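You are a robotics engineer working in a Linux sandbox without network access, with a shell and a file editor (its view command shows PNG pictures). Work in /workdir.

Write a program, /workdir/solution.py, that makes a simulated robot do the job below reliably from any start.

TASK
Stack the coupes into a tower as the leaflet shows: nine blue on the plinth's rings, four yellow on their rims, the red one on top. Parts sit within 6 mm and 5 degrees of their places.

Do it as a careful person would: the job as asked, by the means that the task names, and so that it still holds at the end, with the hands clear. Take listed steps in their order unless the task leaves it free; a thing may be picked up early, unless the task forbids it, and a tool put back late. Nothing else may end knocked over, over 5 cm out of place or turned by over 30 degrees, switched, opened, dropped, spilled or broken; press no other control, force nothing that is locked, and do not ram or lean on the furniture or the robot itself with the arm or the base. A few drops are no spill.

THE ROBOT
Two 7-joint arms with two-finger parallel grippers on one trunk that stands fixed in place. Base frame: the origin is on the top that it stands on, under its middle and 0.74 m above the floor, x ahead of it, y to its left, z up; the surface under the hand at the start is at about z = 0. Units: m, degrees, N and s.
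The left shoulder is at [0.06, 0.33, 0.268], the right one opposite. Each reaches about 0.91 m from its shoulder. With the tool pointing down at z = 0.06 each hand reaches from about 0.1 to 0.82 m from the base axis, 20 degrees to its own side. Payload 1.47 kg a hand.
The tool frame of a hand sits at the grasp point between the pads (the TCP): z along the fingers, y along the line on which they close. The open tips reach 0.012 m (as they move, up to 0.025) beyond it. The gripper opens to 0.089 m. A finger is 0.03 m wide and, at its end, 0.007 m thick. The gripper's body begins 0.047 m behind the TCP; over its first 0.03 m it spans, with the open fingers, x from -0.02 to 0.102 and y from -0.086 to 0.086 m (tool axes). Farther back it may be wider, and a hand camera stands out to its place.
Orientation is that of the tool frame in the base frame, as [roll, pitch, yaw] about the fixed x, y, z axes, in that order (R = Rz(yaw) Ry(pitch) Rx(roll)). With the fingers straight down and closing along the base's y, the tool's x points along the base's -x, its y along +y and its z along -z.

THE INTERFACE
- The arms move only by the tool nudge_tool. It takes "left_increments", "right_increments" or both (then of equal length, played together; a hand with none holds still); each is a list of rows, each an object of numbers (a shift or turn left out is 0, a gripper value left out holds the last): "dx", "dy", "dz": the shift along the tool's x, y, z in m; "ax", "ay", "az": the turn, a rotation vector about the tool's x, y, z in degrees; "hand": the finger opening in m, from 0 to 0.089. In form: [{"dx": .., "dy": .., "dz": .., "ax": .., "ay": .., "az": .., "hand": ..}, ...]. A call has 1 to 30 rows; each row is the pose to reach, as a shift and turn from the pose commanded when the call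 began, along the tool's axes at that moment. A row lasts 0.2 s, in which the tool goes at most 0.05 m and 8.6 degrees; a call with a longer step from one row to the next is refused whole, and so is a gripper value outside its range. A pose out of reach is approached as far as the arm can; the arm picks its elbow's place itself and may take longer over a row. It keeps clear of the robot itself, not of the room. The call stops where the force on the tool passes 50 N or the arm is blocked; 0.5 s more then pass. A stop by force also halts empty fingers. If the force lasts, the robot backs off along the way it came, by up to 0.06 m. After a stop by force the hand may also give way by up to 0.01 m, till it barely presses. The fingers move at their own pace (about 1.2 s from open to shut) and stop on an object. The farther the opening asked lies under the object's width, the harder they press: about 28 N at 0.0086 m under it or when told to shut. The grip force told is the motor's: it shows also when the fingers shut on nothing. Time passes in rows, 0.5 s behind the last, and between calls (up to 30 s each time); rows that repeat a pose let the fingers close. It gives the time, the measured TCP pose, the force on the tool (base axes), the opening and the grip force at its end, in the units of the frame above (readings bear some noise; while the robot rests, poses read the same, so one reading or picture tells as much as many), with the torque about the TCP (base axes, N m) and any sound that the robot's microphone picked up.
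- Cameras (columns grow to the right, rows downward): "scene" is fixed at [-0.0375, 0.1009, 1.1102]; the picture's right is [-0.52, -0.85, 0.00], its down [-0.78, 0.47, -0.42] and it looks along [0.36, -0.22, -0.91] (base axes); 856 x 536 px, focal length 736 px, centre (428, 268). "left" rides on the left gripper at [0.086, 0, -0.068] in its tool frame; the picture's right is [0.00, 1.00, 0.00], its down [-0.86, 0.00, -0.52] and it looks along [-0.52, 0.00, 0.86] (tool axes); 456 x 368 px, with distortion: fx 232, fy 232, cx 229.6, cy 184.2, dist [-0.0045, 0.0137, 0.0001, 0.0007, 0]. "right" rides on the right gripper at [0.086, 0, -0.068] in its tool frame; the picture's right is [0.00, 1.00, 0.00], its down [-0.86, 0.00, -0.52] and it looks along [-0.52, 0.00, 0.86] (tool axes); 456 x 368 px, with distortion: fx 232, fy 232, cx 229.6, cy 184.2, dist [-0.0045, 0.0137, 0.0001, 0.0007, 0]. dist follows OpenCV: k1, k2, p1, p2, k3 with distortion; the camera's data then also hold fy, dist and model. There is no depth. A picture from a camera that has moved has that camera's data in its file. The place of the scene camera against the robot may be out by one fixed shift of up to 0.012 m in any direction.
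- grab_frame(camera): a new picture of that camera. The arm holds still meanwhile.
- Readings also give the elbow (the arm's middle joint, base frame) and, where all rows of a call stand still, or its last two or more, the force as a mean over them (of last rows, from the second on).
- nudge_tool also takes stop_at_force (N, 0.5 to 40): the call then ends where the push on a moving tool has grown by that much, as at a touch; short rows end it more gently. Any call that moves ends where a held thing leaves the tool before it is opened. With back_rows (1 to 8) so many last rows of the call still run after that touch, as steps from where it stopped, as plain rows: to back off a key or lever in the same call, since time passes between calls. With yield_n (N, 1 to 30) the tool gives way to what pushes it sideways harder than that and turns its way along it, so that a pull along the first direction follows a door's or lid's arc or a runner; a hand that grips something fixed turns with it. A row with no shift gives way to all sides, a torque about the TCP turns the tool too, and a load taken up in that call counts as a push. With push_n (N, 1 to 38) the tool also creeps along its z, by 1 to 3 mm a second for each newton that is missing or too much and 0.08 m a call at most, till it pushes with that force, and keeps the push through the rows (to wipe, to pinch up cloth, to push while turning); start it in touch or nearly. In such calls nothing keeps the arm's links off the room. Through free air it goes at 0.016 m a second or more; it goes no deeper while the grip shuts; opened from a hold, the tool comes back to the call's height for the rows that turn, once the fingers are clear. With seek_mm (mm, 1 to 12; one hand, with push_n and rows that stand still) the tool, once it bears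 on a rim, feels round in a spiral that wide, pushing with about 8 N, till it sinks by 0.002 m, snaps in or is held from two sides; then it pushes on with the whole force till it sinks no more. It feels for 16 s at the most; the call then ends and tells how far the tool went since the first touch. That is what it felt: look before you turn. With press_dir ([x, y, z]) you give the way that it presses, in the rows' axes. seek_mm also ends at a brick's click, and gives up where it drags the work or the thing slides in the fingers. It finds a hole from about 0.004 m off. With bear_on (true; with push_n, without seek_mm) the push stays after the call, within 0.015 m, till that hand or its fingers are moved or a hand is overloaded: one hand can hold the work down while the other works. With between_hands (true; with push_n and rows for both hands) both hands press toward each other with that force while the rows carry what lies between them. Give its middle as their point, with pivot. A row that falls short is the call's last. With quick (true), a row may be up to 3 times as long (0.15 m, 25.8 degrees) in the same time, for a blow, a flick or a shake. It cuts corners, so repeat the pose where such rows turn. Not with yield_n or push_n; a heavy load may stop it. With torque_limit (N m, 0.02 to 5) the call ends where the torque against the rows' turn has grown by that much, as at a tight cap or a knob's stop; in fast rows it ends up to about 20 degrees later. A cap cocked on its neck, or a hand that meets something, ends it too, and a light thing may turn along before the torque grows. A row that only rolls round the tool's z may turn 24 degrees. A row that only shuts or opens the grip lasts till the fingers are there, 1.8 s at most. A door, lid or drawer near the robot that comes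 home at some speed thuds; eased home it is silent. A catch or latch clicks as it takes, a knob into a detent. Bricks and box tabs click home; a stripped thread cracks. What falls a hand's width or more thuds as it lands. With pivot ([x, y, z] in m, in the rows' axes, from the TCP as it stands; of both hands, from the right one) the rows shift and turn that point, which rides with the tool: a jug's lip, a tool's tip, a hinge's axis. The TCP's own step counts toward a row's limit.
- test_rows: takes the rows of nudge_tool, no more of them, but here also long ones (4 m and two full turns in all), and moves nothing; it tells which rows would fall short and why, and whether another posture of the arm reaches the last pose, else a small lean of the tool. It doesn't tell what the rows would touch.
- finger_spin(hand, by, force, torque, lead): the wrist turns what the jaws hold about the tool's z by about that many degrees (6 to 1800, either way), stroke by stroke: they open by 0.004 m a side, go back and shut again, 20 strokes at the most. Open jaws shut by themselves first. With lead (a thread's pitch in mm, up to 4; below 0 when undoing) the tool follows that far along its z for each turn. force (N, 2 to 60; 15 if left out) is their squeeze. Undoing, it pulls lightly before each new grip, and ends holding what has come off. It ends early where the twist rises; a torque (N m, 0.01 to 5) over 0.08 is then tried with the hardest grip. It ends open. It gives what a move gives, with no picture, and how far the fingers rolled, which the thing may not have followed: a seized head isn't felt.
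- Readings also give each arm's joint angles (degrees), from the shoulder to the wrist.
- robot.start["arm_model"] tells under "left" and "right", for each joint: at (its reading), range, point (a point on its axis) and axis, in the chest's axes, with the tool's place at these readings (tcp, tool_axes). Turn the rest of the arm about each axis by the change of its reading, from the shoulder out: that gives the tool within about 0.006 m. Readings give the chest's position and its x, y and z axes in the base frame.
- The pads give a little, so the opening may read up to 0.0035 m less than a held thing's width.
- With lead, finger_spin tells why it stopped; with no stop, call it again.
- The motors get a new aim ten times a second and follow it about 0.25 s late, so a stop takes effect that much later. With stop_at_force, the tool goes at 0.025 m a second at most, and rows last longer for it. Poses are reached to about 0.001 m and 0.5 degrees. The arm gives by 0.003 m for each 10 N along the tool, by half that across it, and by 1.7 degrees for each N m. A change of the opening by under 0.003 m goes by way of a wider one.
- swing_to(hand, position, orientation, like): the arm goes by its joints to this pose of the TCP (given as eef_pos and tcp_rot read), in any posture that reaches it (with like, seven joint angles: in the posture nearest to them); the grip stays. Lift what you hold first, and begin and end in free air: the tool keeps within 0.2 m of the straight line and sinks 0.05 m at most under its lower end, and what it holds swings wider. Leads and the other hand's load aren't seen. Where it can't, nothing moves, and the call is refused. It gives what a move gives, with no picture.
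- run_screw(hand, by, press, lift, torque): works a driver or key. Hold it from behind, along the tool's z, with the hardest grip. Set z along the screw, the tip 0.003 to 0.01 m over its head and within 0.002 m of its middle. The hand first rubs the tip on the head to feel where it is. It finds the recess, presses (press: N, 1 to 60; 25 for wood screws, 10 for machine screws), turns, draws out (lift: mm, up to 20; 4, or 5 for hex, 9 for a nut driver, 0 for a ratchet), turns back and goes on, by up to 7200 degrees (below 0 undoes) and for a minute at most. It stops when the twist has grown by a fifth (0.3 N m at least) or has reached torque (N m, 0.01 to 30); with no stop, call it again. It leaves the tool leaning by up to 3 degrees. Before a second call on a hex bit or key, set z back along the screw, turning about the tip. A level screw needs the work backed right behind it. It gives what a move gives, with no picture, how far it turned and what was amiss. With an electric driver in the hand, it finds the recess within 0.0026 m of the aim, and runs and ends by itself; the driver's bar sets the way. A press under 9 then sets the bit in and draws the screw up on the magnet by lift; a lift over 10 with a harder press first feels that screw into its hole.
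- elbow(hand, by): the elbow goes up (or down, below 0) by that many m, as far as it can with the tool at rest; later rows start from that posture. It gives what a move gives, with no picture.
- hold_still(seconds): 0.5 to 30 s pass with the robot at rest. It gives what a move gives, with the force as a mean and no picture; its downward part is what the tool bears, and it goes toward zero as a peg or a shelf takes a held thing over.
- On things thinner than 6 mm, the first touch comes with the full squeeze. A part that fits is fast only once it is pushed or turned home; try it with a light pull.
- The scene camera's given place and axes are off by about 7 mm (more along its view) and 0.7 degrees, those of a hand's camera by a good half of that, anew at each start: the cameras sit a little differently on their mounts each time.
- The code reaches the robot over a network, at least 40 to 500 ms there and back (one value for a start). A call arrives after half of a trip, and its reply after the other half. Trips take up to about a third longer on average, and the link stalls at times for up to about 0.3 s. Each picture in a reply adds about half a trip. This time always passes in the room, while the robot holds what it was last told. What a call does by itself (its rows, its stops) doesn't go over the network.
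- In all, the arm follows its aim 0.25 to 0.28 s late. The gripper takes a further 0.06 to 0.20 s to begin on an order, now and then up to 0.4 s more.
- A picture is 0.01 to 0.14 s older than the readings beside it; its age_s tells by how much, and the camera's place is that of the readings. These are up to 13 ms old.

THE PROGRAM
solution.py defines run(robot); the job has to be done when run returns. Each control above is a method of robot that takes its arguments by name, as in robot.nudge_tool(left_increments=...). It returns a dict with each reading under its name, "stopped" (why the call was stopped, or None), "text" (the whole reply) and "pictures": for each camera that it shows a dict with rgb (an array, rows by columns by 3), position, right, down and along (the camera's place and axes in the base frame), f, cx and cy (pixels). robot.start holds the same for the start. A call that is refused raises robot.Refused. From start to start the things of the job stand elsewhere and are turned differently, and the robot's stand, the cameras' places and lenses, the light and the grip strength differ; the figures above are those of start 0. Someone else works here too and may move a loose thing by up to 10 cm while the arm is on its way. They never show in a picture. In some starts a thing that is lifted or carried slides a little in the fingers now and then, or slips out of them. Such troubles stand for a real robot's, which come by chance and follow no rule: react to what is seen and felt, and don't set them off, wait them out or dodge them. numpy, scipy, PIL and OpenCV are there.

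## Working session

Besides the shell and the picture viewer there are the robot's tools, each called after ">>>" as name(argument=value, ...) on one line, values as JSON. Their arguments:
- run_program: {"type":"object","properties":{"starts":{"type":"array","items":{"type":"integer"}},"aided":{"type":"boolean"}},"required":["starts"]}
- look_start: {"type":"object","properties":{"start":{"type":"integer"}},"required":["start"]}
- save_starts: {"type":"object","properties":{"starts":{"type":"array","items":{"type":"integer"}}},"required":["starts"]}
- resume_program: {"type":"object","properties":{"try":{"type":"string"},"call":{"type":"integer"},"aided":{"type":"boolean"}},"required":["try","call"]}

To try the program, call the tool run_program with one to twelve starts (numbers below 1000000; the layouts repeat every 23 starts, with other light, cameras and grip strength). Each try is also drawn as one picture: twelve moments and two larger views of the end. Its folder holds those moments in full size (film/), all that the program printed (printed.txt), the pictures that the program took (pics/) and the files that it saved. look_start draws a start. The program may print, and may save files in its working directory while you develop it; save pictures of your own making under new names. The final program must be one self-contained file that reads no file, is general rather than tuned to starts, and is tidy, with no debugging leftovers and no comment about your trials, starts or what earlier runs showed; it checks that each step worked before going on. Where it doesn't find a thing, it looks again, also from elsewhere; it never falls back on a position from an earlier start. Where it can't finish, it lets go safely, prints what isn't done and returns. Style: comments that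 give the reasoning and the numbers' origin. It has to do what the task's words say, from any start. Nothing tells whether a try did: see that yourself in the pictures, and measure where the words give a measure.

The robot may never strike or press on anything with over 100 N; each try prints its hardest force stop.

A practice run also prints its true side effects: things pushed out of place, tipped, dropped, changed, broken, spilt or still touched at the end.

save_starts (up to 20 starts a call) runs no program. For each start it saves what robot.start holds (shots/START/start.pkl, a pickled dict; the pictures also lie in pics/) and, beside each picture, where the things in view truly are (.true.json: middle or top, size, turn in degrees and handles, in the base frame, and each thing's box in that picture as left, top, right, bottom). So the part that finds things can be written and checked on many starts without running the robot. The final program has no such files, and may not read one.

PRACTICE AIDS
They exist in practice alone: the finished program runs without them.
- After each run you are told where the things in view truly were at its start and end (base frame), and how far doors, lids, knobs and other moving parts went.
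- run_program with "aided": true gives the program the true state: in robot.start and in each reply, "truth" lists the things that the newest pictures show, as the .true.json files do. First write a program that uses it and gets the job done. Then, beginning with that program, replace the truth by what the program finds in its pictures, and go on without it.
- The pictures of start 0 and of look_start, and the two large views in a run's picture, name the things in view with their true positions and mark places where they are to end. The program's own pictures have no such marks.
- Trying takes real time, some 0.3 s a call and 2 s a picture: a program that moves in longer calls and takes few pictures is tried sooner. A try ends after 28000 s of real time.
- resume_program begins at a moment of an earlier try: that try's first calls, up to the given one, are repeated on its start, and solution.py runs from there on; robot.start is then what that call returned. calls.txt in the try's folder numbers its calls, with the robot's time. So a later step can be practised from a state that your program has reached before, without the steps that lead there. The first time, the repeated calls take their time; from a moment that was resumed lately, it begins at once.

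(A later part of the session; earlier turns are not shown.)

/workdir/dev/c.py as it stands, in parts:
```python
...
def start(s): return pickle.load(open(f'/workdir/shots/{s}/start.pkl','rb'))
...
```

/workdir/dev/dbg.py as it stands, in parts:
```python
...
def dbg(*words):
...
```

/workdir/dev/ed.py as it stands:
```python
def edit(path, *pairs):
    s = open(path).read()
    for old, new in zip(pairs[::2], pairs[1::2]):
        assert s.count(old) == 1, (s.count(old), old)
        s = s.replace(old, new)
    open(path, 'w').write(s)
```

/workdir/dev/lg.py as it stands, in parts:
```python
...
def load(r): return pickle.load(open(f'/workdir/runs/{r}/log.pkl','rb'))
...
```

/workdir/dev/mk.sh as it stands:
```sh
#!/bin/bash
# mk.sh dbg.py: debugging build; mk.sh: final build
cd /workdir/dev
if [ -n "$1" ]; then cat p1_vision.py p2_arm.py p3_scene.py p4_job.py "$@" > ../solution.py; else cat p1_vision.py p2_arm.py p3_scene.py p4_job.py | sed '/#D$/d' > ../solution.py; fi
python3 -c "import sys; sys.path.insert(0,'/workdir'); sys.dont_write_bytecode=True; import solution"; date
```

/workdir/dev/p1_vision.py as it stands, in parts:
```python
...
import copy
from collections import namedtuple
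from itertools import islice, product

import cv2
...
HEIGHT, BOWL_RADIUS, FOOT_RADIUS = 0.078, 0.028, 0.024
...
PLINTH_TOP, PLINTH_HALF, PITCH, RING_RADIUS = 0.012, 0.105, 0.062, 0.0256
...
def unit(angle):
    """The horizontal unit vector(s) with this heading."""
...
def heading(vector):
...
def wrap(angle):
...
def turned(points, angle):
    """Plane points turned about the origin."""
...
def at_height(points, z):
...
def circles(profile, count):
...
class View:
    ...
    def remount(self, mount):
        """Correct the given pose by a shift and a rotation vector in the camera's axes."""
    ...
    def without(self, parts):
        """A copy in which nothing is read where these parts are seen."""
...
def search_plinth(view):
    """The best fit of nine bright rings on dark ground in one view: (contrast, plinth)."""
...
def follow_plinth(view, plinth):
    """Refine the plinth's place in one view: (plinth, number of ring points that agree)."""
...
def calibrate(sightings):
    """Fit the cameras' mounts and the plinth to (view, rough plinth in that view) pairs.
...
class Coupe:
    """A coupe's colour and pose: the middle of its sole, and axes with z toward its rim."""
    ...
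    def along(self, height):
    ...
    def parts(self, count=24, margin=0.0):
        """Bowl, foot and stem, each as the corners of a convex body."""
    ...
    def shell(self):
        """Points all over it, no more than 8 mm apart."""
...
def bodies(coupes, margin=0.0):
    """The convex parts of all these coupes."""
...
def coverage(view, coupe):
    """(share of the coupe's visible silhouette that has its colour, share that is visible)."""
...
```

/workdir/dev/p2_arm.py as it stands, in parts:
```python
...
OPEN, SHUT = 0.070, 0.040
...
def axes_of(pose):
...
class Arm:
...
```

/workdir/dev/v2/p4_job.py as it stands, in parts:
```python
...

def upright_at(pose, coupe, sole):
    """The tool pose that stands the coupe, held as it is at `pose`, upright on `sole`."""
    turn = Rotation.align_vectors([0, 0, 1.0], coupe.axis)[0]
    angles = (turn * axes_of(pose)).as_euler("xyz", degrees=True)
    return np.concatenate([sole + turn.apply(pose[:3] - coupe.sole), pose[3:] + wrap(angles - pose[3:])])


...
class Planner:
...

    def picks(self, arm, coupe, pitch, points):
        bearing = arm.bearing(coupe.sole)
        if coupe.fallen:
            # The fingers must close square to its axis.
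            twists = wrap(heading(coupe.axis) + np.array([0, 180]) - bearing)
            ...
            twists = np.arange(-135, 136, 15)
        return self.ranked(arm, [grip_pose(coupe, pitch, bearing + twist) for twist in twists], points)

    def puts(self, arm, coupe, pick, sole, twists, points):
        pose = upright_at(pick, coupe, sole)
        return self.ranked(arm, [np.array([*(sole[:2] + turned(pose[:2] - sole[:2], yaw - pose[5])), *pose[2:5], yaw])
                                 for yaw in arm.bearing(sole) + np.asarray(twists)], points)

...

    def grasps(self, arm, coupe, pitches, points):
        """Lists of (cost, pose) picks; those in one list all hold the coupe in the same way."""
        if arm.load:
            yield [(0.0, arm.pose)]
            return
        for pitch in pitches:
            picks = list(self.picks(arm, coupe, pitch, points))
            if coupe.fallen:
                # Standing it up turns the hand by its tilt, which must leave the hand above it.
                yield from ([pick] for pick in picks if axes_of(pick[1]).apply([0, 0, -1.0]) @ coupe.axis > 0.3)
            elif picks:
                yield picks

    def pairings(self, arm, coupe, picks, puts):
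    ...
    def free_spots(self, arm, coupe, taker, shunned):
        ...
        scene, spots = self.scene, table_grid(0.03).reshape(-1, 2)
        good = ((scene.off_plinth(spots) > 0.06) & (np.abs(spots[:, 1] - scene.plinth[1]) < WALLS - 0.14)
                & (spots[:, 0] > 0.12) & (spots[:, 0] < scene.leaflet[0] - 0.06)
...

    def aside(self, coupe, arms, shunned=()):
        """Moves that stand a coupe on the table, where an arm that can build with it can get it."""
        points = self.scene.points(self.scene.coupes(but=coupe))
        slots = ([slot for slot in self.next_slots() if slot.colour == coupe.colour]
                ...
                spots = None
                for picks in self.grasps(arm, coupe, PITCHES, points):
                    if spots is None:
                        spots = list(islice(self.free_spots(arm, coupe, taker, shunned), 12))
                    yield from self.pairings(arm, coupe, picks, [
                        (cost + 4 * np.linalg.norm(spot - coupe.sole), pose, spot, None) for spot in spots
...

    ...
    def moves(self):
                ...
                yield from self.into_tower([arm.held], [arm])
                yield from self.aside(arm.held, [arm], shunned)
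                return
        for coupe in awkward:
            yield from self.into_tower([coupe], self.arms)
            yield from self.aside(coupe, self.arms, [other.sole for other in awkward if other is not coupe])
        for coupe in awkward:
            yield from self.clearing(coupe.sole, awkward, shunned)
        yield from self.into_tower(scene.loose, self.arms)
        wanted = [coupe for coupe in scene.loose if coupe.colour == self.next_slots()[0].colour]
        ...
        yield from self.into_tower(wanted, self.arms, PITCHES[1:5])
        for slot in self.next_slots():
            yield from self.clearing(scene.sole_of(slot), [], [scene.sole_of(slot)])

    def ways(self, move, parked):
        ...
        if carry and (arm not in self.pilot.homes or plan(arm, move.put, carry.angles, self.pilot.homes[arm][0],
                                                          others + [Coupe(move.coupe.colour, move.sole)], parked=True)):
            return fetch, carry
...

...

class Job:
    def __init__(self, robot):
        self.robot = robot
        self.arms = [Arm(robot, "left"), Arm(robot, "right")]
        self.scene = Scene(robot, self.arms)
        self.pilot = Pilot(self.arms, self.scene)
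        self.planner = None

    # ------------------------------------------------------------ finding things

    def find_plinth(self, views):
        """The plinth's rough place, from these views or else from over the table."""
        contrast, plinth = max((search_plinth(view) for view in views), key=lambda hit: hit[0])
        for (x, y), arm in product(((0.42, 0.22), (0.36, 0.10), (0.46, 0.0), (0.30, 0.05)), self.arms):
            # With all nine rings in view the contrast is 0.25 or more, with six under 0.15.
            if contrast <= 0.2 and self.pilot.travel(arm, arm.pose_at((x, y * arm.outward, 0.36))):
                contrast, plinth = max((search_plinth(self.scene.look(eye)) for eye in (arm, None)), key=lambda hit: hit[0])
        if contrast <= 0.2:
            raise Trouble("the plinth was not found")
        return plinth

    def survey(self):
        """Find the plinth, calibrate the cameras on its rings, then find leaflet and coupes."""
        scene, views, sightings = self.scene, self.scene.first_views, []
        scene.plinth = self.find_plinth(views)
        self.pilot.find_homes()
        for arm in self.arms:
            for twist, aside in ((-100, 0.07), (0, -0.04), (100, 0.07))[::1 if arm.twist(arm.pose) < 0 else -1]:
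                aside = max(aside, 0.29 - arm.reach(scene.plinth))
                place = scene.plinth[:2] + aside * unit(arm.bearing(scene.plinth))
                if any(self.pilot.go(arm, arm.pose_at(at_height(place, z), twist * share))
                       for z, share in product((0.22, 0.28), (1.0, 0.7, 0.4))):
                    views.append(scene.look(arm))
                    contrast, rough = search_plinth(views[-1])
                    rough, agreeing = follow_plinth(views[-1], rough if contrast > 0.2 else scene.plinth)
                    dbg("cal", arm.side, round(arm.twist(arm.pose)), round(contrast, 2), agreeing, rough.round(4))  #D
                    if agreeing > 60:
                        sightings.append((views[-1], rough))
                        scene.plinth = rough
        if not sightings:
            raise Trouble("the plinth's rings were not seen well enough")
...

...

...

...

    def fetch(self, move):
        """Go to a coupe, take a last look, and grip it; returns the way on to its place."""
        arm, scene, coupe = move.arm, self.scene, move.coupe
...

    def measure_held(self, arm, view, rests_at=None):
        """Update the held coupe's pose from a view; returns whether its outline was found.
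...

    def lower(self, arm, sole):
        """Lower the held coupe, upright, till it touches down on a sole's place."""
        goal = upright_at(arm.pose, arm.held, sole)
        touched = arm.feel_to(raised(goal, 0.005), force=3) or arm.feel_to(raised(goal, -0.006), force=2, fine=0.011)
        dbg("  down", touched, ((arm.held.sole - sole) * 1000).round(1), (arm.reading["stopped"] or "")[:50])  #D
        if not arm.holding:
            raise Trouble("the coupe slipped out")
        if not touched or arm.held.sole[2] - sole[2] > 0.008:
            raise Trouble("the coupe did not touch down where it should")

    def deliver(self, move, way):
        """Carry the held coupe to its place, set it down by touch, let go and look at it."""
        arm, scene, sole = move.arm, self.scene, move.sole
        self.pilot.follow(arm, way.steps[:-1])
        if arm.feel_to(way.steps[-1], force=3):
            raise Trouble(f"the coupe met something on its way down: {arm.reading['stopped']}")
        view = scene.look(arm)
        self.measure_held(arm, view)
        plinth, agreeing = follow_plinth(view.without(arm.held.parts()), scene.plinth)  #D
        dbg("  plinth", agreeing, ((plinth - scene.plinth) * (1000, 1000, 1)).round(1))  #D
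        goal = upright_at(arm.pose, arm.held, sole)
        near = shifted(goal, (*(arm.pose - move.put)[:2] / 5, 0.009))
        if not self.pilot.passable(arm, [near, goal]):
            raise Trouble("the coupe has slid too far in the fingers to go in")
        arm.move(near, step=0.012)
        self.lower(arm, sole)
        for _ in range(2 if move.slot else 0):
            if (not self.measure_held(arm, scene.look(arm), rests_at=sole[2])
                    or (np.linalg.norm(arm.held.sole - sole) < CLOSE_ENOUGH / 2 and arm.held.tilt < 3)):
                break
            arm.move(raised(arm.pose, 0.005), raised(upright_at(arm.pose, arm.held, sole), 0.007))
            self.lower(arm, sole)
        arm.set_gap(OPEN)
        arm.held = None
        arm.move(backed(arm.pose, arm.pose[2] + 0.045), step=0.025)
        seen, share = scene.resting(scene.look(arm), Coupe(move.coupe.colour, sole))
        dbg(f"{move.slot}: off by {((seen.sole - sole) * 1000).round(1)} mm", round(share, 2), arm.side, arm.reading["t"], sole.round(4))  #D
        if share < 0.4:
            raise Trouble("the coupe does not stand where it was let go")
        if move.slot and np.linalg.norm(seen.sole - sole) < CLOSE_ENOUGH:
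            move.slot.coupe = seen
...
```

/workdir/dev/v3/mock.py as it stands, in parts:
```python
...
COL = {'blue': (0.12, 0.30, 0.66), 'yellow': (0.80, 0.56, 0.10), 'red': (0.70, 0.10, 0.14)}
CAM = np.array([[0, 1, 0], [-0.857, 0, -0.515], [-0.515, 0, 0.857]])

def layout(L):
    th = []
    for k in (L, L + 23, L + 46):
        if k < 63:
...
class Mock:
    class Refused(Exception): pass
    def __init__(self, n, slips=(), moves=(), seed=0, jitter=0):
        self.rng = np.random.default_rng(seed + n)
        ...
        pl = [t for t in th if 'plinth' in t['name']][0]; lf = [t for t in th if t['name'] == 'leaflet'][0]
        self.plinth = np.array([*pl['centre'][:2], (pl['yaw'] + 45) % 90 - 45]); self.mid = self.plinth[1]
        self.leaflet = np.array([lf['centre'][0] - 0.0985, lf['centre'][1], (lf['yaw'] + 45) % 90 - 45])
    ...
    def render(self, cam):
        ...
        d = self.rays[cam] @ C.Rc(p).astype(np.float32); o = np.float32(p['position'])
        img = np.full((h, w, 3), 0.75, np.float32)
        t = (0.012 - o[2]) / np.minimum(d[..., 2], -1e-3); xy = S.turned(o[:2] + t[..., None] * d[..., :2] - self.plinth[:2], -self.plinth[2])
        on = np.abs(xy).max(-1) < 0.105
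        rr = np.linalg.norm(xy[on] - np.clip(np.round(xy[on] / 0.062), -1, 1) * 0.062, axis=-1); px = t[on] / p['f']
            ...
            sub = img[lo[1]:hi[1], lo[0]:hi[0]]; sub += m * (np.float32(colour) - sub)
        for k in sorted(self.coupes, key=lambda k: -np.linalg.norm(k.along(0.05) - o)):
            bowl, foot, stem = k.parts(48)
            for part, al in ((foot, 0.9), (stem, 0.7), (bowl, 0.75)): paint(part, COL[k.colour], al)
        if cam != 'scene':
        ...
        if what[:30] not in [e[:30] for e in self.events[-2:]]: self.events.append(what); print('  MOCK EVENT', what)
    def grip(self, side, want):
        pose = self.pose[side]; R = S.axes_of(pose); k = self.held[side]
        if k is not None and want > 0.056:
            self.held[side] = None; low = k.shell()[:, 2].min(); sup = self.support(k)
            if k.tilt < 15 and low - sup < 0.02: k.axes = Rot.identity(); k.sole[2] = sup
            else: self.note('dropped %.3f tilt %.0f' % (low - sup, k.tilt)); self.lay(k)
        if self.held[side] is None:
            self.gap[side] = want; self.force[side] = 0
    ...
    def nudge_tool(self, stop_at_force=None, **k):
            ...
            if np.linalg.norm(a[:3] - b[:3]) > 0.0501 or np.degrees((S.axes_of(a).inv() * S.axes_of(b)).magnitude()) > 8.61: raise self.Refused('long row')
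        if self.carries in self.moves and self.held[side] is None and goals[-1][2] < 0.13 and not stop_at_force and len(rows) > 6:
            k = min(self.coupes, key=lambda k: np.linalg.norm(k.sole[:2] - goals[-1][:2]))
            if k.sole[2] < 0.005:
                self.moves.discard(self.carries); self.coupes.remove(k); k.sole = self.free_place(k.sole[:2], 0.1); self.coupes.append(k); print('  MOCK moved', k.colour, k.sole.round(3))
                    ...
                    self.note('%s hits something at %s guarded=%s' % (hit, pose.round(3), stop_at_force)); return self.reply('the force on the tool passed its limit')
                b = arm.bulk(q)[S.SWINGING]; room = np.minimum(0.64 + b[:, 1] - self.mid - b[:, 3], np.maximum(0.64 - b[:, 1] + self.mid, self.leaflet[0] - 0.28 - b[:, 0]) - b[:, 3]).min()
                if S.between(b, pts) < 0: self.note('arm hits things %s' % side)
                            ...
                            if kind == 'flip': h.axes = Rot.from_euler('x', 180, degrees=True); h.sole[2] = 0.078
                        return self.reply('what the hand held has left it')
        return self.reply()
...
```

```bash
cd /workdir/dev; python3 - <<'E'
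from ed import edit
edit('p4_job.py',
'''def upright_at(pose, coupe, sole):
    """The tool pose that stands the coupe, held as it is at `pose`, upright on `sole`."""
    turn = Rotation.align_vectors([0, 0, 1.0], coupe.axis)[0]
''',
'''def can_stand(pose, coupe):
    """Whether the hand, which turns with the coupe, stays above it when it is stood up."""
    return axes_of(pose).apply([0, 0, -1.0]) @ coupe.axis > 0.3


def set_down(pose, coupe, sole):
    """The tool pose that brings the coupe, held as it is at `pose`, to `sole`.

    It comes upright where the grip allows that, else on its side with the hand on top.
    """
    up = coupe.axis
    if not can_stand(pose, coupe):
        up = np.cross(np.cross(up, axes_of(pose).apply([0, 0, -1.0])), up)
    turn = Rotation.align_vectors([0, 0, 1.0], up)[0]
''',
'''    def picks(self, arm, coupe, pitch, points):
        bearing = arm.bearing(coupe.sole)
        if coupe.fallen:
''',
'''    def grip(self, coupe, pitch, yaw):
        """The pose for a grip, raised if the fingers, which grow 2 mm as they shut, would meet table or plinth."""
        pose = grip_pose(coupe, pitch, yaw)
        floor = PLINTH_TOP * (self.scene.off_plinth(hand_corners(pose)[:2]).min() < 0.012)
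        return raised(pose, np.clip(floor + 0.005 + hand_depth(pose) - pose[2], 0, 0.015))

    def picks(self, arm, coupe, pitch, points):
        bearing = arm.bearing(coupe.sole)
        if coupe.lying:
''',
'''[grip_pose(coupe, pitch, bearing + twist) for twist in twists], points)''',
'''[self.grip(coupe, pitch, bearing + twist) for twist in twists], points)''',
'''        pose = upright_at(pick, coupe, sole)
''','''        pose = set_down(pick, coupe, sole)
''',
'''        for pitch in pitches:
            picks = list(self.picks(arm, coupe, pitch, points))
            if coupe.fallen:
                # Standing it up turns the hand by its tilt, which must leave the hand above it.
                yield from ([pick] for pick in picks if axes_of(pick[1]).apply([0, 0, -1.0]) @ coupe.axis > 0.3)
            elif picks:
                yield picks
''',
'''        for pitch in pitches:
            picks = list(self.picks(arm, coupe, pitch, points))
            if coupe.lying:
                yield from ([pick] for pick in picks if can_stand(pick[1], coupe) == stand)
            elif picks and can_stand(picks[0][1], coupe) == stand:
                yield picks
''',
'''    def grasps(self, arm, coupe, pitches, points):
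        """Lists of (cost, pose) picks; those in one list all hold the coupe in the same way."""
        if arm.load:
            yield [(0.0, arm.pose)]
            return
''',
'''    def grasps(self, arm, coupe, pitches, points, stand=True):
        """Lists of (cost, pose) picks that can, or can't, stand the coupe up; those in one list hold it alike."""
        if arm.load:
            yield from [[(0.0, arm.pose)]] * (can_stand(arm.pose, coupe) == stand)
            return
''',
'''(np.abs(spots[:, 1] - scene.plinth[1]) < WALLS - 0.14)''','''(np.abs(spots[:, 1] - scene.walls.mean()) < WALL - 0.14)''',
'''    def aside(self, coupe, arms, shunned=()):
        """Moves that stand a coupe on the table, where an arm that can build with it can get it."""
''','''    def aside(self, coupe, arms, shunned, stand=True):
        """Moves that stand or lay a coupe on the table, where an arm that can build with it can get it."""
''',
'''self.grasps(arm, coupe, PITCHES, points):
                    if spots is None:
                        spots = list(islice(self.free_spots(arm, coupe, taker, shunned), 12))
''','''self.grasps(arm, coupe, PITCHES, points, stand):
                    if spots is None:
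                        spots = [spot + (0, 0, 0 if stand else BOWL_RADIUS)
                                 for spot in islice(self.free_spots(arm, coupe, taker, shunned), 12)]
''',
'''                yield from self.aside(arm.held, [arm], shunned)
                return
''','''                yield from self.aside(arm.held, [arm], shunned, can_stand(arm.pose, arm.held))
                return
''',
'''        for coupe in awkward:
            yield from self.clearing(coupe.sole, awkward, shunned)
''','''        for coupe in awkward:
            yield from self.clearing(coupe.sole, awkward, shunned)
            if coupe.fallen:
                # One that is upside down, or can't be got from the rim's side, takes two turns.
                yield from self.aside(coupe, self.arms, shunned, stand=False)
''',
'''        for slot in self.next_slots():
            yield from self.clearing(''','''        for slot in self.next_slots() if wanted else ():
            yield from self.clearing(''',
'''others + [Coupe(move.coupe.colour, move.sole)], parked=True)):''','''others + [carried(move.coupe, move.pick, move.put)], parked=True)):''')
s=open('p4_job.py').read()
a=s.index('class Job:'); b=s.index('    def measure_held(')
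s=s[:a]+'''class Job:
    def __init__(self, robot):
        self.robot = robot
        self.arms = [Arm(robot, "left"), Arm(robot, "right")]
        self.scene = Scene(robot, self.arms)
        self.pilot = Pilot(self.arms, self.scene)
        self.planner = None
        self.unfound = 0        # so many coupes were still missing after the last search
        self.impasses = 0       # so often no move was found since the tower last grew
        self.in_doubt = False   # whether the tower is due for a look

    # ------------------------------------------------------------ finding things

    def find_plinth(self, views):
        """The plinth's rough place, from these views or else from over the table."""
        contrast, plinth = max((search_plinth(view) for view in views), key=lambda hit: hit[0])
        for (x, y), arm in product(((0.42, 0.22), (0.36, 0.10), (0.46, 0.0), (0.30, 0.05)), self.arms):
            # With all nine rings in view the contrast is 0.2 or more, with six under 0.15.
            if contrast < 0.17 and self.pilot.travel(arm, arm.pose_at((x, y * arm.outward, 0.36))):
                contrast, plinth = max((search_plinth(self.scene.look(eye)) for eye in (arm, None)), key=lambda hit: hit[0])
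        if contrast < 0.17:
            raise Trouble("the plinth was not found")
        return plinth

    def sight_plinth(self, view, sightings):
        """Add the view and the plinth's place in it to the sightings, if its rings are clear."""
        contrast, rough = search_plinth(view)
        rough, agreeing = follow_plinth(view, rough if contrast >= 0.17 else self.scene.plinth)
        dbg("cal", view.camera, round(contrast, 2), agreeing, rough.round(4))  #D
        if agreeing > 60 and (contrast >= 0.17 or view.camera != "scene"):
            sightings.append((view, rough))

    def survey(self):
        """Find the plinth, calibrate the cameras on its rings, then find the room and the coupes."""
        scene, sightings = self.scene, []
        views, scene.first_views = scene.first_views or [scene.look()], []
        scene.plinth = self.find_plinth(views)
        for arm in self.arms * 2:
            if sum(view.camera == arm.side for view, _ in sightings) >= 2:
                continue
            self.pilot.find_homes()
            for twist, aside in ((-100, 0.07), (0, -0.04), (100, 0.07))[::1 if arm.twist(arm.pose) < 0 else -1]:
                aside = max(aside, 0.29 - arm.reach(scene.plinth))
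                place = scene.plinth[:2] + aside * unit(arm.bearing(scene.plinth))
                if any(self.pilot.go(arm, arm.pose_at(at_height(place, z), twist * share))
                       for z, share in product((0.22, 0.28), (1.0, 0.7, 0.4))):
                    views.append(scene.look(arm))
                    self.sight_plinth(views[-1], sightings)
            scene.note_room(views)
        if not sightings:
            raise Trouble("the plinth's rings were not seen well enough")
        # With both arms parked, the scene camera sees the plinth and the table round it.
        self.park_all()
        views.append(scene.look())
        for view in views[0], views[-1]:
            self.sight_plinth(view, sightings)
        scene.plinth, mounts, error = calibrate(sightings)
        if error > 0.6:
            raise Trouble("the views of the plinth's rings don't agree")
        scene.mounts.update(mounts)
        for view in views:
            view.remount(scene.mounts[view.camera])
        scene.note_room(views)
        self.pilot.find_homes()
        for view in views:
            scene.note_coupes(view)
        self.planner = Planner(self.arms, scene, self.pilot)
        dbg(f"plinth at {scene.plinth.round(4)}, rings fit to {error:.2f} mm; leaflet at {scene.leaflet.round(3)}; middle {scene.walls.mean():.3f}")  #D

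    def look_at(self, place, twists, count):
        """So many views of a place, as far as they can be had, from the sides that the twists give."""
        z = max([0.25] + [coupe.sole[2] + HEIGHT + 0.085 for coupe in self.scene.tower() if np.linalg.norm(coupe.sole[:2] - place) < 0.3])
        arms = sorted(self.arms, key=lambda arm: (arm.reach(place) < 0.1, arm.reach(place) + 0.1 * (arm in self.pilot.at_home)))
        views = []
        for arm, twist in product(arms, twists):
            yaw = arm.bearing(place) + twist
            # The camera looks back under the hand, so the hand goes beyond the place.
            if len(views) < count and any(self.pilot.go(arm, np.array([*(place + beyond * unit(yaw)), z, 180, 0, yaw]))
                                          for beyond in (0.08, 0.16, 0.24, 0.0)):
                views.append(self.scene.look(arm))
        return views

    def search(self):
        """Look for the missing coupes: where they went missing, wherever their colour shows, and all over the table."""
        scene, views, visited = self.scene, [], []
        lookouts = [(arm, (x, scene.walls.mean() + aside * arm.outward), twist) for arm in self.arms
                    for x, aside, twist in ((0.38, 0.42, 0), (0.45, 0.28, -130 * arm.outward), (0.30, 0.08, 0), (0.48, 0.05, 0),
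                                            (0.24, 0.48, 0), (0.54, 0.40, 0), (0.2, 0.0, 90 * arm.outward))]
        lookouts.sort(key=lambda lookout: lookout[0] in self.pilot.at_home)
        hints, fresh = scene.leads[:len(scene.missing())], [scene.look()]
        while scene.missing():
            for view in fresh:
                scene.note_coupes(view)
            # The scene camera is too coarse, and too often behind an arm, to tell an attitude.
            views += [view for view in fresh if view.camera != "scene"]
            if len(views) > 1 and fresh:
                scene.note_strays(views[-4:])
            hints += [hint for view in fresh for hint in scene.hints(view)]
            hints = [hint for hint in hints if all(np.linalg.norm(hint - place) > 0.1 for place in visited)]
            if not scene.missing():
                break
            if hints and len(visited) < 8:
                dbg("  hint", hints[0].round(3), scene.missing())  #D
                visited.append(hints[0])
                fresh = self.look_at(hints[0], (-50, 50, 0, -110, 110), 2)
            elif lookouts:
                arm, place, twist = lookouts.pop(0)
                fresh = [scene.look(arm)] if self.pilot.go(arm, arm.pose_at((*place, 0.34), twist)) else []
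            else:
                break
        scene.leads, self.unfound = [], len(scene.missing())
        dbg("searched; missing", scene.missing(), len(scene.loose))  #D

    def inspect(self):
        """Look at the tower from all round; if something is amiss, look again once that is sorted out."""
        views = self.look_at(self.scene.plinth[:2], (-120, -40, 40, 120), 4) if self.scene.tower() else []
        self.in_doubt = not self.scene.note_tower(views)

    # ------------------------------------------------------------ handling a coupe

    def fetch(self, move):
        """Go to a coupe, take a last look, and grip it; returns the way on to its place, or None."""
        arm, scene, coupe = move.arm, self.scene, move.coupe
        if not self.pilot.go(arm, over(move.pick)):
            raise Trouble(f"the {arm.side} hand has no way to the {coupe.colour} coupe")
        # Any coupe may have been moved while the arm was on its way.
        view = scene.look(arm)
        seen, share = scene.resting(view, coupe, reaches=(0.014, 0.008, 0.004, 0.002))
        scene.lose(coupe)
        scene.loose += [seen] * (share >= 0.5)
        for each in scene.look(), view:
            scene.note_coupes(each)
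        if share < 0.5:
            raise Trouble(f"the {coupe.colour} coupe is not where it was seen")
        scene.loose = [other for other in scene.loose if np.linalg.norm(other.along(0.04) - seen.along(0.04)) > 0.04] + [seen]
        del scene.leads[-1:]
        if len(scene.missing()) > self.unfound:
            return None
        yaw = move.pick[5] + wrap(heading(seen.axis) - heading(coupe.axis)) * coupe.lying
        move = move._replace(coupe=seen, pick=self.planner.grip(seen, move.pick[4], yaw))
        ways = self.planner.ways(move, parked=False)
        if not ways:
            raise Trouble(f"the {coupe.colour} coupe can't be got as planned")
        self.pilot.follow(arm, ways[0].steps)
        scene.lose(seen)
        if arm.feel_to(move.pick, force=4):
            raise Trouble("the fingers met something on their way down")
        gap = arm.set_gap(SHUT)
        dbg("pick", arm.side, coupe.colour, seen.sole.round(4), "moved", ((seen.sole - coupe.sole) * 1000).round(1), round(share, 2), "gap", gap, arm.read("grip_force"), "twist", round(arm.twist(move.pick)), "pitch", move.pick[4], "swivels", ways[0].steps[::2], ways[1].steps[::2])  #D
        if not arm.holding or abs(gap - 2 * BOWL_RADIUS) > 0.006:
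            raise Trouble("the fingers did not close on a bowl")
        arm.held = seen
        return ways[1]

'''+s[b:]
a=s.index('    def lower(self, arm, sole):')
s=s[:a]+'''    def lower(self, arm, sole):
        """Lower the held coupe till it touches down on a sole's place."""
        goal = set_down(arm.pose, arm.held, sole)
        touched = arm.feel_to(raised(goal, 0.005), force=3) or arm.feel_to(raised(goal, -0.006), force=2, fine=0.011)
        dbg("  down", touched, ((arm.held.sole - sole) * 1000).round(1))  #D
        if not touched or arm.held.sole[2] - sole[2] > 0.008:
            raise Trouble("the coupe did not touch down where it should")

    def look_ahead(self, move):
        """From the entry: measure the coupe in the hand, and make sure that its place is as it was."""
        arm, scene = move.arm, self.scene
        view = scene.look(arm)
        self.measure_held(arm, view)
        scene.note_coupes(view)
        if move.slot and not scene.tower():
            plinth, agreeing = follow_plinth(view.without(bodies(scene.held())), scene.plinth)
            dbg("  plinth", agreeing, ((plinth - scene.plinth) * (1000, 1000, 1)).round(1))  #D
            if agreeing < 20 or np.linalg.norm(plinth[:2] - scene.plinth[:2]) > 0.003:
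                self.planner = None
                raise Trouble("the plinth is not where it was")

    def deliver(self, move, way):
        """Carry the held coupe to its place, set it down by touch, let go and look at it."""
        arm, scene, sole = move.arm, self.scene, move.sole
        self.pilot.follow(arm, way.steps[:-1])
        if arm.feel_to(way.steps[-1], force=3):
            raise Trouble("the coupe met something on its way down")
        self.look_ahead(move)
        goal = set_down(arm.pose, arm.held, sole)
        near = shifted(goal, (*(arm.pose - move.put)[:2] / 5, 0.009))
        if not self.pilot.passable(arm, [near, goal]):
            raise Trouble("there is no room for the coupe as it is held now")
        if arm.feel_to(near, force=3):
            raise Trouble("the coupe met something on its way in")
        self.lower(arm, sole)
        for _ in range(2 if move.slot else 0):
            if (not self.measure_held(arm, scene.look(arm), rests_at=sole[2])
                    or (np.linalg.norm((arm.held.sole - sole)[:2]) < CLOSE_ENOUGH / 2 and arm.held.tilt < 3)):
                break
            arm.move(raised(arm.pose, 0.005), raised(set_down(arm.pose, arm.held, sole), 0.008))
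            self.lower(arm, sole)
        coupe = Coupe(move.coupe.colour, sole, arm.held.axes if arm.held.tilt > 45 else Rotation.identity())
        arm.let_go()
        scene.leads.insert(0, sole[:2])
        arm.move(backed(arm.pose, arm.pose[2] + 0.045), step=0.025)
        seen, share = scene.resting(scene.look(arm), coupe)
        dbg(f"{move.slot}: off by {((seen.sole - sole) * 1000).round(1)} mm", round(share, 2), arm.side, arm.reading["t"], sole.round(4))  #D
        if share < 0.4:
            raise Trouble("the coupe is not where it was let go")
        if move.slot and np.linalg.norm(seen.sole - sole) < CLOSE_ENOUGH:
            move.slot.coupe, self.impasses, self.in_doubt = seen, 0, not scene.gaps()[1:]
        else:
            scene.loose.append(seen)
            self.planner.spots_used.append(sole)

    def carry_out(self, move):
        if move.arm.load:
            self.pilot.make_way_for(move.arm)
            ways = self.planner.ways(move, parked=False)
            if not ways:
                raise Trouble("there is no way to set the coupe down")
            self.deliver(move, ways[1])
        elif way := self.fetch(move):
            self.deliver(move, way)

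    # ------------------------------------------------------------ the whole

    def park_all(self):
        # One arm may have to wait till the other is out of its way.
        for arm in self.arms * 2:
            self.pilot.park(arm)

    def recover(self):
        """After trouble: get the hands clear, and find out what they hold."""
        # A coupe that has fallen rolls for up to three seconds.
        reading = self.robot.hold_still(seconds=3)
        for arm in self.arms:
            arm.settle(reading, arm.pose)
            if arm.load and arm.holding:
                arm.move(raised(arm.pose, 0.015))
                self.measure_held(arm, self.scene.look(arm))
                continue
            if arm.load:
                self.scene.leads.insert(0, arm.pose[:2])
            if arm.load or arm.read("finger_gap") < OPEN - 0.005:
                arm.let_go()
            if arm.pose[2] < LOW + hand_depth(arm.pose) - 0.01:
                arm.move(over(arm.pose), step=0.025)
        # What fell, or was met, may have upset the tower.
        self.in_doubt |= len(self.scene.missing()) > self.unfound

    def loosen(self):
        """No move was found: change what may stand in the way; returns whether anything is left to try."""
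        self.impasses += 1
        blockers = [slot for slot in self.scene.slots if slot.coupe
                    and any(self.planner.precedes(gap, slot) for gap in self.scene.gaps())]
        dbg("IMPASSE", self.impasses, [(c.colour, c.sole.round(3), round(c.tilt)) for c in self.scene.loose], [str(s) for s in self.planner.next_slots()], self.scene.missing())  #D
        if self.impasses > 1 and blockers and not self.scene.missing():
            # The fingers don't fit into a hole in the tower, so what was built after it comes off.
            self.scene.vacate(max(blockers, key=lambda slot: (slot.level, slot.cell @ self.planner.front)))
        elif self.impasses > 2:
            return False
        self.planner.failed.clear()
        self.planner.spots_used.clear()
        self.unfound = 0
        self.park_all()
        return True

    def step(self):
        """Do what is most urgent; returns whether there is more to do."""
        scene = self.scene
        self.unfound = min(self.unfound, len(scene.missing()))
        if not self.planner:
            self.survey()
        elif len(scene.missing()) > self.unfound and not scene.held():
            self.search()
        elif self.in_doubt and not scene.held():
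            self.inspect()
        elif not scene.gaps():
            return False
        elif move := self.planner.choose():
            failed = self.planner.failed
            failed.append(move)
            self.carry_out(move)
            failed.pop()
        else:
            return self.loosen()
        return True

    def finish(self):
        """Set down what is still in a hand, right where it is, and take the hands away."""
        for arm in self.arms:
            if arm.load:
                with suppress(*self.mishaps):
                    arm.feel_to(raised(arm.pose, -arm.held.shell()[:, 2].min() - 0.005), force=2)
                with suppress(*self.mishaps):
                    arm.let_go()
                    arm.move(backed(arm.pose, arm.pose[2] + 0.06), step=0.025)
        with suppress(*self.mishaps):
            self.park_all()

    def build(self):
        # Fourteen coupes take some 20 steps, and a mishap 3 to 5 more.
        in_a_row = 0
        for _ in range(90):
            try:
                if in_a_row:
                    self.recover()
                if not self.step():
                    break
                in_a_row = 0
            except self.mishaps as trouble:
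                print(f"Trouble: {trouble}.")
                dbg("TROUBLE", trouble, *(arm.pose.round(3) for arm in self.arms if arm not in self.pilot.at_home), "" if isinstance(trouble, Trouble) else __import__("traceback").format_exc())  #D
                in_a_row += 1
                if in_a_row > 7:
                    break
        self.finish()
        gaps = self.scene.gaps()
        print("Not done: " + ", ".join(map(str, gaps)) + "." if gaps else "The tower stands.")


def run(robot):
    Job(robot).build()
'''
s=s.replace('''        self.planner = None
        self.unfound = 0 ''','''        self.planner = None
        self.mishaps = (Trouble, robot.Refused, ValueError)   # the last from a fit with nothing to go by
        self.unfound = 0 ''')
open('p4_job.py','w').write(s)
edit('p1_vision.py','from collections import namedtuple\n','from collections import namedtuple\nfrom contextlib import suppress\n')
E
grep -n "upright_at\|WALLS" p?_*.py; ./mk.sh dbg.py
```

```text
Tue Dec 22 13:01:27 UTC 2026
```

```bash
cd /workdir/dev; python3 - <<'E'
from ed import edit
edit('p4_job.py',
'''        del scene.leads[-1:]
        if len(scene.missing()) > self.unfound:
            return None
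''','''        if len(scene.missing()) > self.unfound:
            raise Trouble("another coupe is not where it was seen")
''',
'''returns the way on to its place, or None."""''','''returns the way on to its place."""''',
'''scene.leads[:len(scene.missing())], [scene.look()]''','''scene.leads[:2], [scene.look()]''',
'''            move.slot.coupe, self.impasses, self.in_doubt = seen, 0, not scene.gaps()[1:]
''','''            move.slot.coupe, self.impasses = seen, 0
            # Each level gets a look before anything is built on it.
            self.in_doubt |= all(gap.level != move.slot.level for gap in scene.gaps())
''',
'''                raise Trouble("there is no way to set the coupe down")
            self.deliver(move, ways[1])
        elif way := self.fetch(move):
            self.deliver(move, way)
''','''                raise Trouble("there is no way to set the coupe down")
        self.deliver(move, ways[1] if move.arm.load else self.fetch(move))
''',
'''        contrast, rough = search_plinth(view)
        rough, agreeing = follow_plinth(view, rough if contrast >= 0.17 else self.scene.plinth)
''','''        known = sightings[-1][1] if sightings else self.scene.plinth
        contrast, rough = search_plinth(view)
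        rough, agreeing = follow_plinth(view, rough if contrast >= 0.17 else known)
''',
'''            sightings.append((view, rough))

''','''            # It looks the same after a quarter turn, but its rings must keep their numbers.
            sightings.append((view, rough - (0, 0, 90 * round((rough[2] - known[2]) / 90))))

''',
'''            failed = self.planner.failed
            failed.append(move)
            self.carry_out(move)
            failed.pop()
''','''            # A move that goes wrong stays on this list, so that the next try differs.
            self.planner.failed.append(move)
            self.carry_out(move)
            self.planner.failed.pop()
''')
edit('mock.py',
'''def layout(L):
    th = []
''','''CEN = [-.2,-.19,0,-.1,0,.1,.1,0,-.15,0,-.05,-.15,-.2,-.05,-.09,0,-.04,0,.1,-.1,.1,-.15,0]
import json
def layout(L):
    th = json.load(open('/workdir/dev/layouts.json')).get(str(L), [])
''',
'''self.mid = self.plinth[1]''','''self.mid = CEN[n % 23]''',
'''moves=(), seed=0, jitter=0):''','''moves=(), seed=0, jitter=0, knocks=(), shove=None):
        self.knocks, self.shove = dict(knocks), shove''',
'''        img = np.full((h, w, 3), 0.75, np.float32)
''','''        img = np.full((h, w, 3), 0.75, np.float32)
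        t = -o[2] / np.minimum(d[..., 2], -1e-3); img[(np.abs(o[1] + t * d[..., 1] - self.mid) > 0.63) | (o[0] + t * d[..., 0] < -0.12)] = 0.35
''',
'''        for k in sorted(self.coupes, key=lambda k: -np.linalg.norm(k.along(0.05) - o)):
            bowl, foot, stem = k.parts(48)
''','''        balls = [b for b in np.vstack([S.POLE] + [a.bulk(self.q[s])[:32 if s == cam else 36] for s, a in self.arms.items()]) if np.linalg.norm(b[:3] - o) > b[3] + 0.03]
        for k in sorted(self.coupes + balls, key=lambda k: -np.linalg.norm((k[:3] if isinstance(k, np.ndarray) else k.along(0.05)) - o)):
            if isinstance(k, np.ndarray):
                paint(k[:3] + BALL * min(k[3] - 0.006, 0.065), (0.55,) * 3, 1); continue
            bowl, foot, stem = k.parts(48)
''',
'''CAM = np.array(''','''BALL = S.circles([(np.sqrt(1 - z * z), z) for z in np.linspace(-1, 1, 7)], 12)
CAM = np.array(''',
'''np.maximum(0.64 - b[:, 1] + self.mid, self.leaflet[0] - 0.28 - b[:, 0])''','''np.maximum(0.65 - b[:, 1] + self.mid, 0.22 - b[:, 0])''',
'''    def grip(self, side, want):
''','''    def knock(self, kind):
        on = [k for k in self.coupes if k.sole[2] > 0.005 and k.tilt < 5 and k not in self.held.values()]
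        top = [k for k in on if not any(np.linalg.norm(o.sole[:2] - k.sole[:2]) < 0.05 and o.sole[2] > k.sole[2] + 0.05 for o in on)]
        for _ in range(2 if kind == 'two' else 1):
            if not top: return
            k = top.pop(self.rng.integers(len(top))); print('  MOCK knock', kind, k.colour, k.sole.round(3))
            if kind == 'shift':
                for _ in range(50):
                    p = k.sole + np.append(S.unit(self.rng.uniform(0, 360)) * self.rng.uniform(0.007, 0.012), 0)
                    if all(np.linalg.norm(o.sole - p) > 0.0565 for o in on if o is not k): k.sole = p; break
            else: self.lay(k)
    def grip(self, side, want):
''',
'''            if k.tilt < 15 and low - sup < 0.02: k.axes = Rot.identity(); k.sole[2] = sup
''','''            if k.tilt < 15 and low - sup < 0.02: k.axes = Rot.identity(); k.sole[2] = sup
            elif abs(k.tilt - 90) < 12 and low - sup < 0.005: pass
''',
'''                        return self.reply('what the hand held has left it')''','''                        if self.carries in self.knocks: self.knock(self.knocks.pop(self.carries))
                        return self.reply('what the hand held has left it')''',
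'''        if self.carries in self.moves and''','''        if self.shove and self.held[side] is not None:
            self.plinth[:2] += self.shove; self.shove = None
            for k in list(self.coupes):
                if k is not self.held[side] and np.abs(S.turned(k.sole[:2] - self.plinth[:2], -self.plinth[2])).max() < 0.14:
                    self.coupes.remove(k); k.sole = self.free_place(k.sole[:2], 0.3); self.coupes.append(k)
        if self.carries in self.moves and''',
'''            k = min(self.coupes, key=lambda k: np.linalg.norm(k.sole[:2] - goals[-1][:2]))
''','''            k = sorted(self.coupes, key=lambda k: np.linalg.norm(k.sole[:2] - goals[-1][:2]))[self.rng.integers(3)]
''')
E
cat > mklay.py <<'E'
"""Collect the start layouts (with the coupes that no first view shows) from logged runs."""
import json, glob, os, numpy as np, lg
out = json.load(open('layouts.json')) if os.path.exists('layouts.json') else {}
for d in sorted(glob.glob('/workdir/runs/01[4-9]*') + glob.glob('/workdir/runs/0[2-9]*')):
    if not os.path.exists(d + '/log.pkl'): continue
    L = lg.load(os.path.basename(d)); key = str(int(d.split('start')[1]) % 23); th = out.setdefault(key, [])
    for n, k, r in L:
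        if any(r.get(s + '_eef_pos', (0, 0, 1))[2] < 0.18 for s in ('left', 'right')): break
        for t in r.get('truth') or []:
            if t['name'].endswith('coupe') and not any(np.linalg.norm(np.subtract(t['centre'], o['centre'])) < 0.03 for o in th): th.append({'name': t['name'], 'centre': t['centre']})
json.dump(out, open('layouts.json', 'w')); print({k: len(v) for k, v in out.items()})
E
python3 mklay.py; ./mk.sh dbg.py; cat > /tmp/t_pl.py <<'E'
import sys, types
sys.dont_write_bytecode=True
sys.path.insert(0,'/workdir/dev'); sys.path.insert(0,'/workdir')
import numpy as np, c as C, solution as S
S.OUT=open('/dev/null','w')
for n in range(int(sys.argv[1]),63,2):
    st=C.start(n); rob=types.SimpleNamespace(start=st); arms=[S.Arm(rob,s) for s in('left','right')]
    sc=S.Scene(rob,arms); th=C.truth(n); pl=[t for k in (n%23,n%23+23) for t in C.truth(k) if 'plinth' in t['name']][0]['centre']
    for v in sc.first_views:
        c,p=S.search_plinth(v)
        print('P',n,v.camera,round(c,3),'ok' if p is not None and np.linalg.norm(p[:2]-pl[:2])<0.035 else 'WRONG')
    sc.loose=[S.Coupe(t['name'].split()[0],(*t['centre'][:2],0)) for t in th if t['name'].endswith('coupe')]
    for v in sc.first_views:
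        for k in sc.loose:
            col,sh=S.coverage(v.without(S.bodies(o for o in sc.loose if o is not k)),k)
            if sh>0.7: print('C',n,v.camera,k.colour,k.sole[:2],round(col,2),round(sh,2))
E
(python3 /tmp/t_pl.py 0 > /tmp/e0.txt & python3 /tmp/t_pl.py 1 > /tmp/e1.txt; wait); cat /tmp/e0.txt /tmp/e1.txt > /tmp/e.txt; grep ^P /tmp/e.txt | grep WRONG | sort -k4,4nr | head -5;  grep ^P /tmp/e.txt | grep ok | sort -k4,4n | awk '{printf "%s ", $4}'; echo; grep -c ^C /tmp/e.txt; grep ^C /tmp/e.txt | awk '$(NF-1)<0.4'
```

```text
{'0': 14, '1': 14, '5': 14, '6': 14, '8': 14, '11': 14, '12': 14, '13': 14, '18': 14, '19': 13, '20': 14, '21': 14}
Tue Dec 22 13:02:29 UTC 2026
P 27 scene 0.179 WRONG
P 24 scene 0.136 WRONG
P 4 left 0.113 WRONG
P 15 right 0.11 WRONG
P 2 left 0.108 WRONG
0.082 0.094 0.095 0.105 0.108 0.109 0.113 0.113 0.114 0.115 0.136 0.14 0.143 0.146 0.156 0.158 0.162 0.168 0.192 0.202 0.204 0.213 0.23 0.253 0.254 0.255 0.255 0.256 0.257 0.258 0.268 0.269 0.273 0.275 0.279 0.279 0.28 0.282 0.282 0.284 0.286 0.286 0.291 0.291 0.292 0.292 0.293 0.294 0.295 0.297 0.298 0.299 0.299 0.3 0.3 0.305 0.306 0.306 0.307 0.312 0.313 0.316 0.318 0.32 0.321 0.329 0.334 0.336 0.338 0.338 0.34 0.341 0.341 0.342 0.342 0.342 0.347 0.35 0.358 0.358 0.364 0.364 0.369 0.392 0.396 0.405 0.41 0.425 0.427 
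1109
C 16 scene blue [ 0.458 -0.221] 0.39 0.71
C 50 scene blue [ 0.428 -0.18 ] 0.25 0.85
C 50 scene blue [0.428 0.427] 0.14 1.0
```

```bash
cd /workdir/dev; ls -la; wc -l p*.py mock.py; cat mk.sh all.sh
```

```text
total 17992
drwxr-xr-x 4 agent agent    4096 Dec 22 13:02 .
drwxr-xr-x 7 agent agent    4096 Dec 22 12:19 ..
-rwxr-xr-x 1 agent agent     480 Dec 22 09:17 all.sh
-rw-r--r-- 1 agent agent    1217 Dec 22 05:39 c.py
-rw-r--r-- 1 agent agent    2758 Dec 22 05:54 cal.py
-rw-r--r-- 1 agent agent    2266 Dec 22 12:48 cmp.py
-rw-r--r-- 1 agent agent    1510 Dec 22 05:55 col.py
-rw-r--r-- 1 agent agent    1324 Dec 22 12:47 dbg.py
-rw-r--r-- 1 agent agent     215 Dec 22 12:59 ed.py
-rw-r--r-- 1 agent agent    6858 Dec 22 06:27 exp1.py
-rw-r--r-- 1 agent agent    2834 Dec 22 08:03 exp2.py
-rw-r--r-- 1 agent agent    2747 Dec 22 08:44 exp3.py
-rw-r--r-- 1 agent agent    1581 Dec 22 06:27 kin.py
-rw-r--r-- 1 agent agent    9761 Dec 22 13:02 layouts.json
-rw-r--r-- 1 agent agent 1992848 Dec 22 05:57 leaf.npy
-rw-r--r-- 1 agent agent    1192 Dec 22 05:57 leaf.py
-rw-r--r-- 1 agent agent     764 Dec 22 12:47 lg.py
-rw-r--r-- 1 agent agent 3699187 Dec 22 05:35 m0.png
-rw-r--r-- 1 agent agent 3714267 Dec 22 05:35 m1.png
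-rw-r--r-- 1 agent agent 3614258 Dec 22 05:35 m2.png
-rw-r--r-- 1 agent agent 3164667 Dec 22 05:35 m3.png
-rwxr-xr-x 1 agent agent     371 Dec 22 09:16 mk.sh
-rw-r--r-- 1 agent agent     888 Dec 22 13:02 mklay.py
-rw-r--r-- 1 agent agent   17946 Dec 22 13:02 mock.py
-rw-r--r-- 1 agent agent    4483 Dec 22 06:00 o0.txt
-rw-r--r-- 1 agent agent    4377 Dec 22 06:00 o1.txt
-rw-r--r-- 1 agent agent    9044 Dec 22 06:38 old_p2.py
-rw-r--r-- 1 agent agent   20570 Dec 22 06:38 old_p3.py
-rw-r--r-- 1 agent agent   26102 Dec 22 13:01 p1_vision.py
-rw-r--r-- 1 agent agent   16215 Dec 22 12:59 p2_arm.py
-rw-r--r-- 1 agent agent   22185 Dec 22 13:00 p3_scene.py
-rw-r--r-- 1 agent agent   34452 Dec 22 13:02 p4_job.py
-rw-r--r-- 1 agent agent    1210 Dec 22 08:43 pr1.py
-rw-r--r-- 1 agent agent    1260 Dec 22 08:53 pr2.py
-rw-r--r-- 1 agent agent    2541 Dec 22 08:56 pr3.py
-rw-r--r-- 1 agent agent    2379 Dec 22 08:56 pr4.py
-rw-r--r-- 1 agent agent    2583 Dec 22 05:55 prof.py
-rw-r--r-- 1 agent agent     919 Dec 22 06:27 rec.py
-rw-r--r-- 1 agent agent    1480 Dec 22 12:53 state.py
-rw-r--r-- 1 agent agent    1420 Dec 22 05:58 t1.py
-rw-r--r-- 1 agent agent    1638 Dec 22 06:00 t2.py
-rw-r--r-- 1 agent agent     487 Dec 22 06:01 t3.py
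-rw-r--r-- 1 agent agent     834 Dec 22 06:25 t4.py
-rw-r--r-- 1 agent agent     767 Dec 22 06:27 t5.py
-rw-r--r-- 1 agent agent    1098 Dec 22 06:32 t6.py
-rw-r--r-- 1 agent agent     825 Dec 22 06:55 t7.py
drwxr-xr-x 2 agent agent    4096 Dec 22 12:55 v2
drwxr-xr-x 2 agent agent    4096 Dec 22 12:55 v3
-rw-r--r-- 1 agent agent    2193 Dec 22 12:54 views.py
-rw-r--r-- 1 agent agent 1890245 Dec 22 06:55 z.png
   558 p1_vision.py
   333 p2_arm.py
   395 p3_scene.py
   612 p4_job.py
    20 pr1.py
    18 pr2.py
    48 pr3.py
    29 pr4.py
    45 prof.py
   232 mock.py
  2290 total
#!/bin/bash
# mk.sh dbg.py: debugging build; mk.sh: final build
cd /workdir/dev
if [ -n "$1" ]; then cat p1_vision.py p2_arm.py p3_scene.py p4_job.py "$@" > ../solution.py; else cat p1_vision.py p2_arm.py p3_scene.py p4_job.py | sed '/#D$/d' > ../solution.py; fi
python3 -c "import sys; sys.path.insert(0,'/workdir'); sys.dont_write_bytecode=True; import solution"; date
#!/bin/bash
# usage: all.sh tag starts...
tag=$1; shift; mkdir -p /tmp/mock/$tag; cd /workdir/dev; cp ../solution.py /tmp/mock/$tag/solution.py
printf '%s\n' "$@" | SOL=/tmp/mock/$tag xargs -P 2 -I{} sh -c "timeout 500 python3 mock.py {} > /tmp/mock/$tag/{}.txt 2>&1"
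for n in "$@"; do echo "$(tail -1 /tmp/mock/$tag/$n.txt | cut -c8-220 | sed 's/ pics.*swings/ sw/; s/events=\[\]//') no=$(grep -c '  no ' /tmp/mock/$tag/$n.txt) tr=$(grep -c TROUBLE /tmp/mock/$tag/$n.txt)"; done
```

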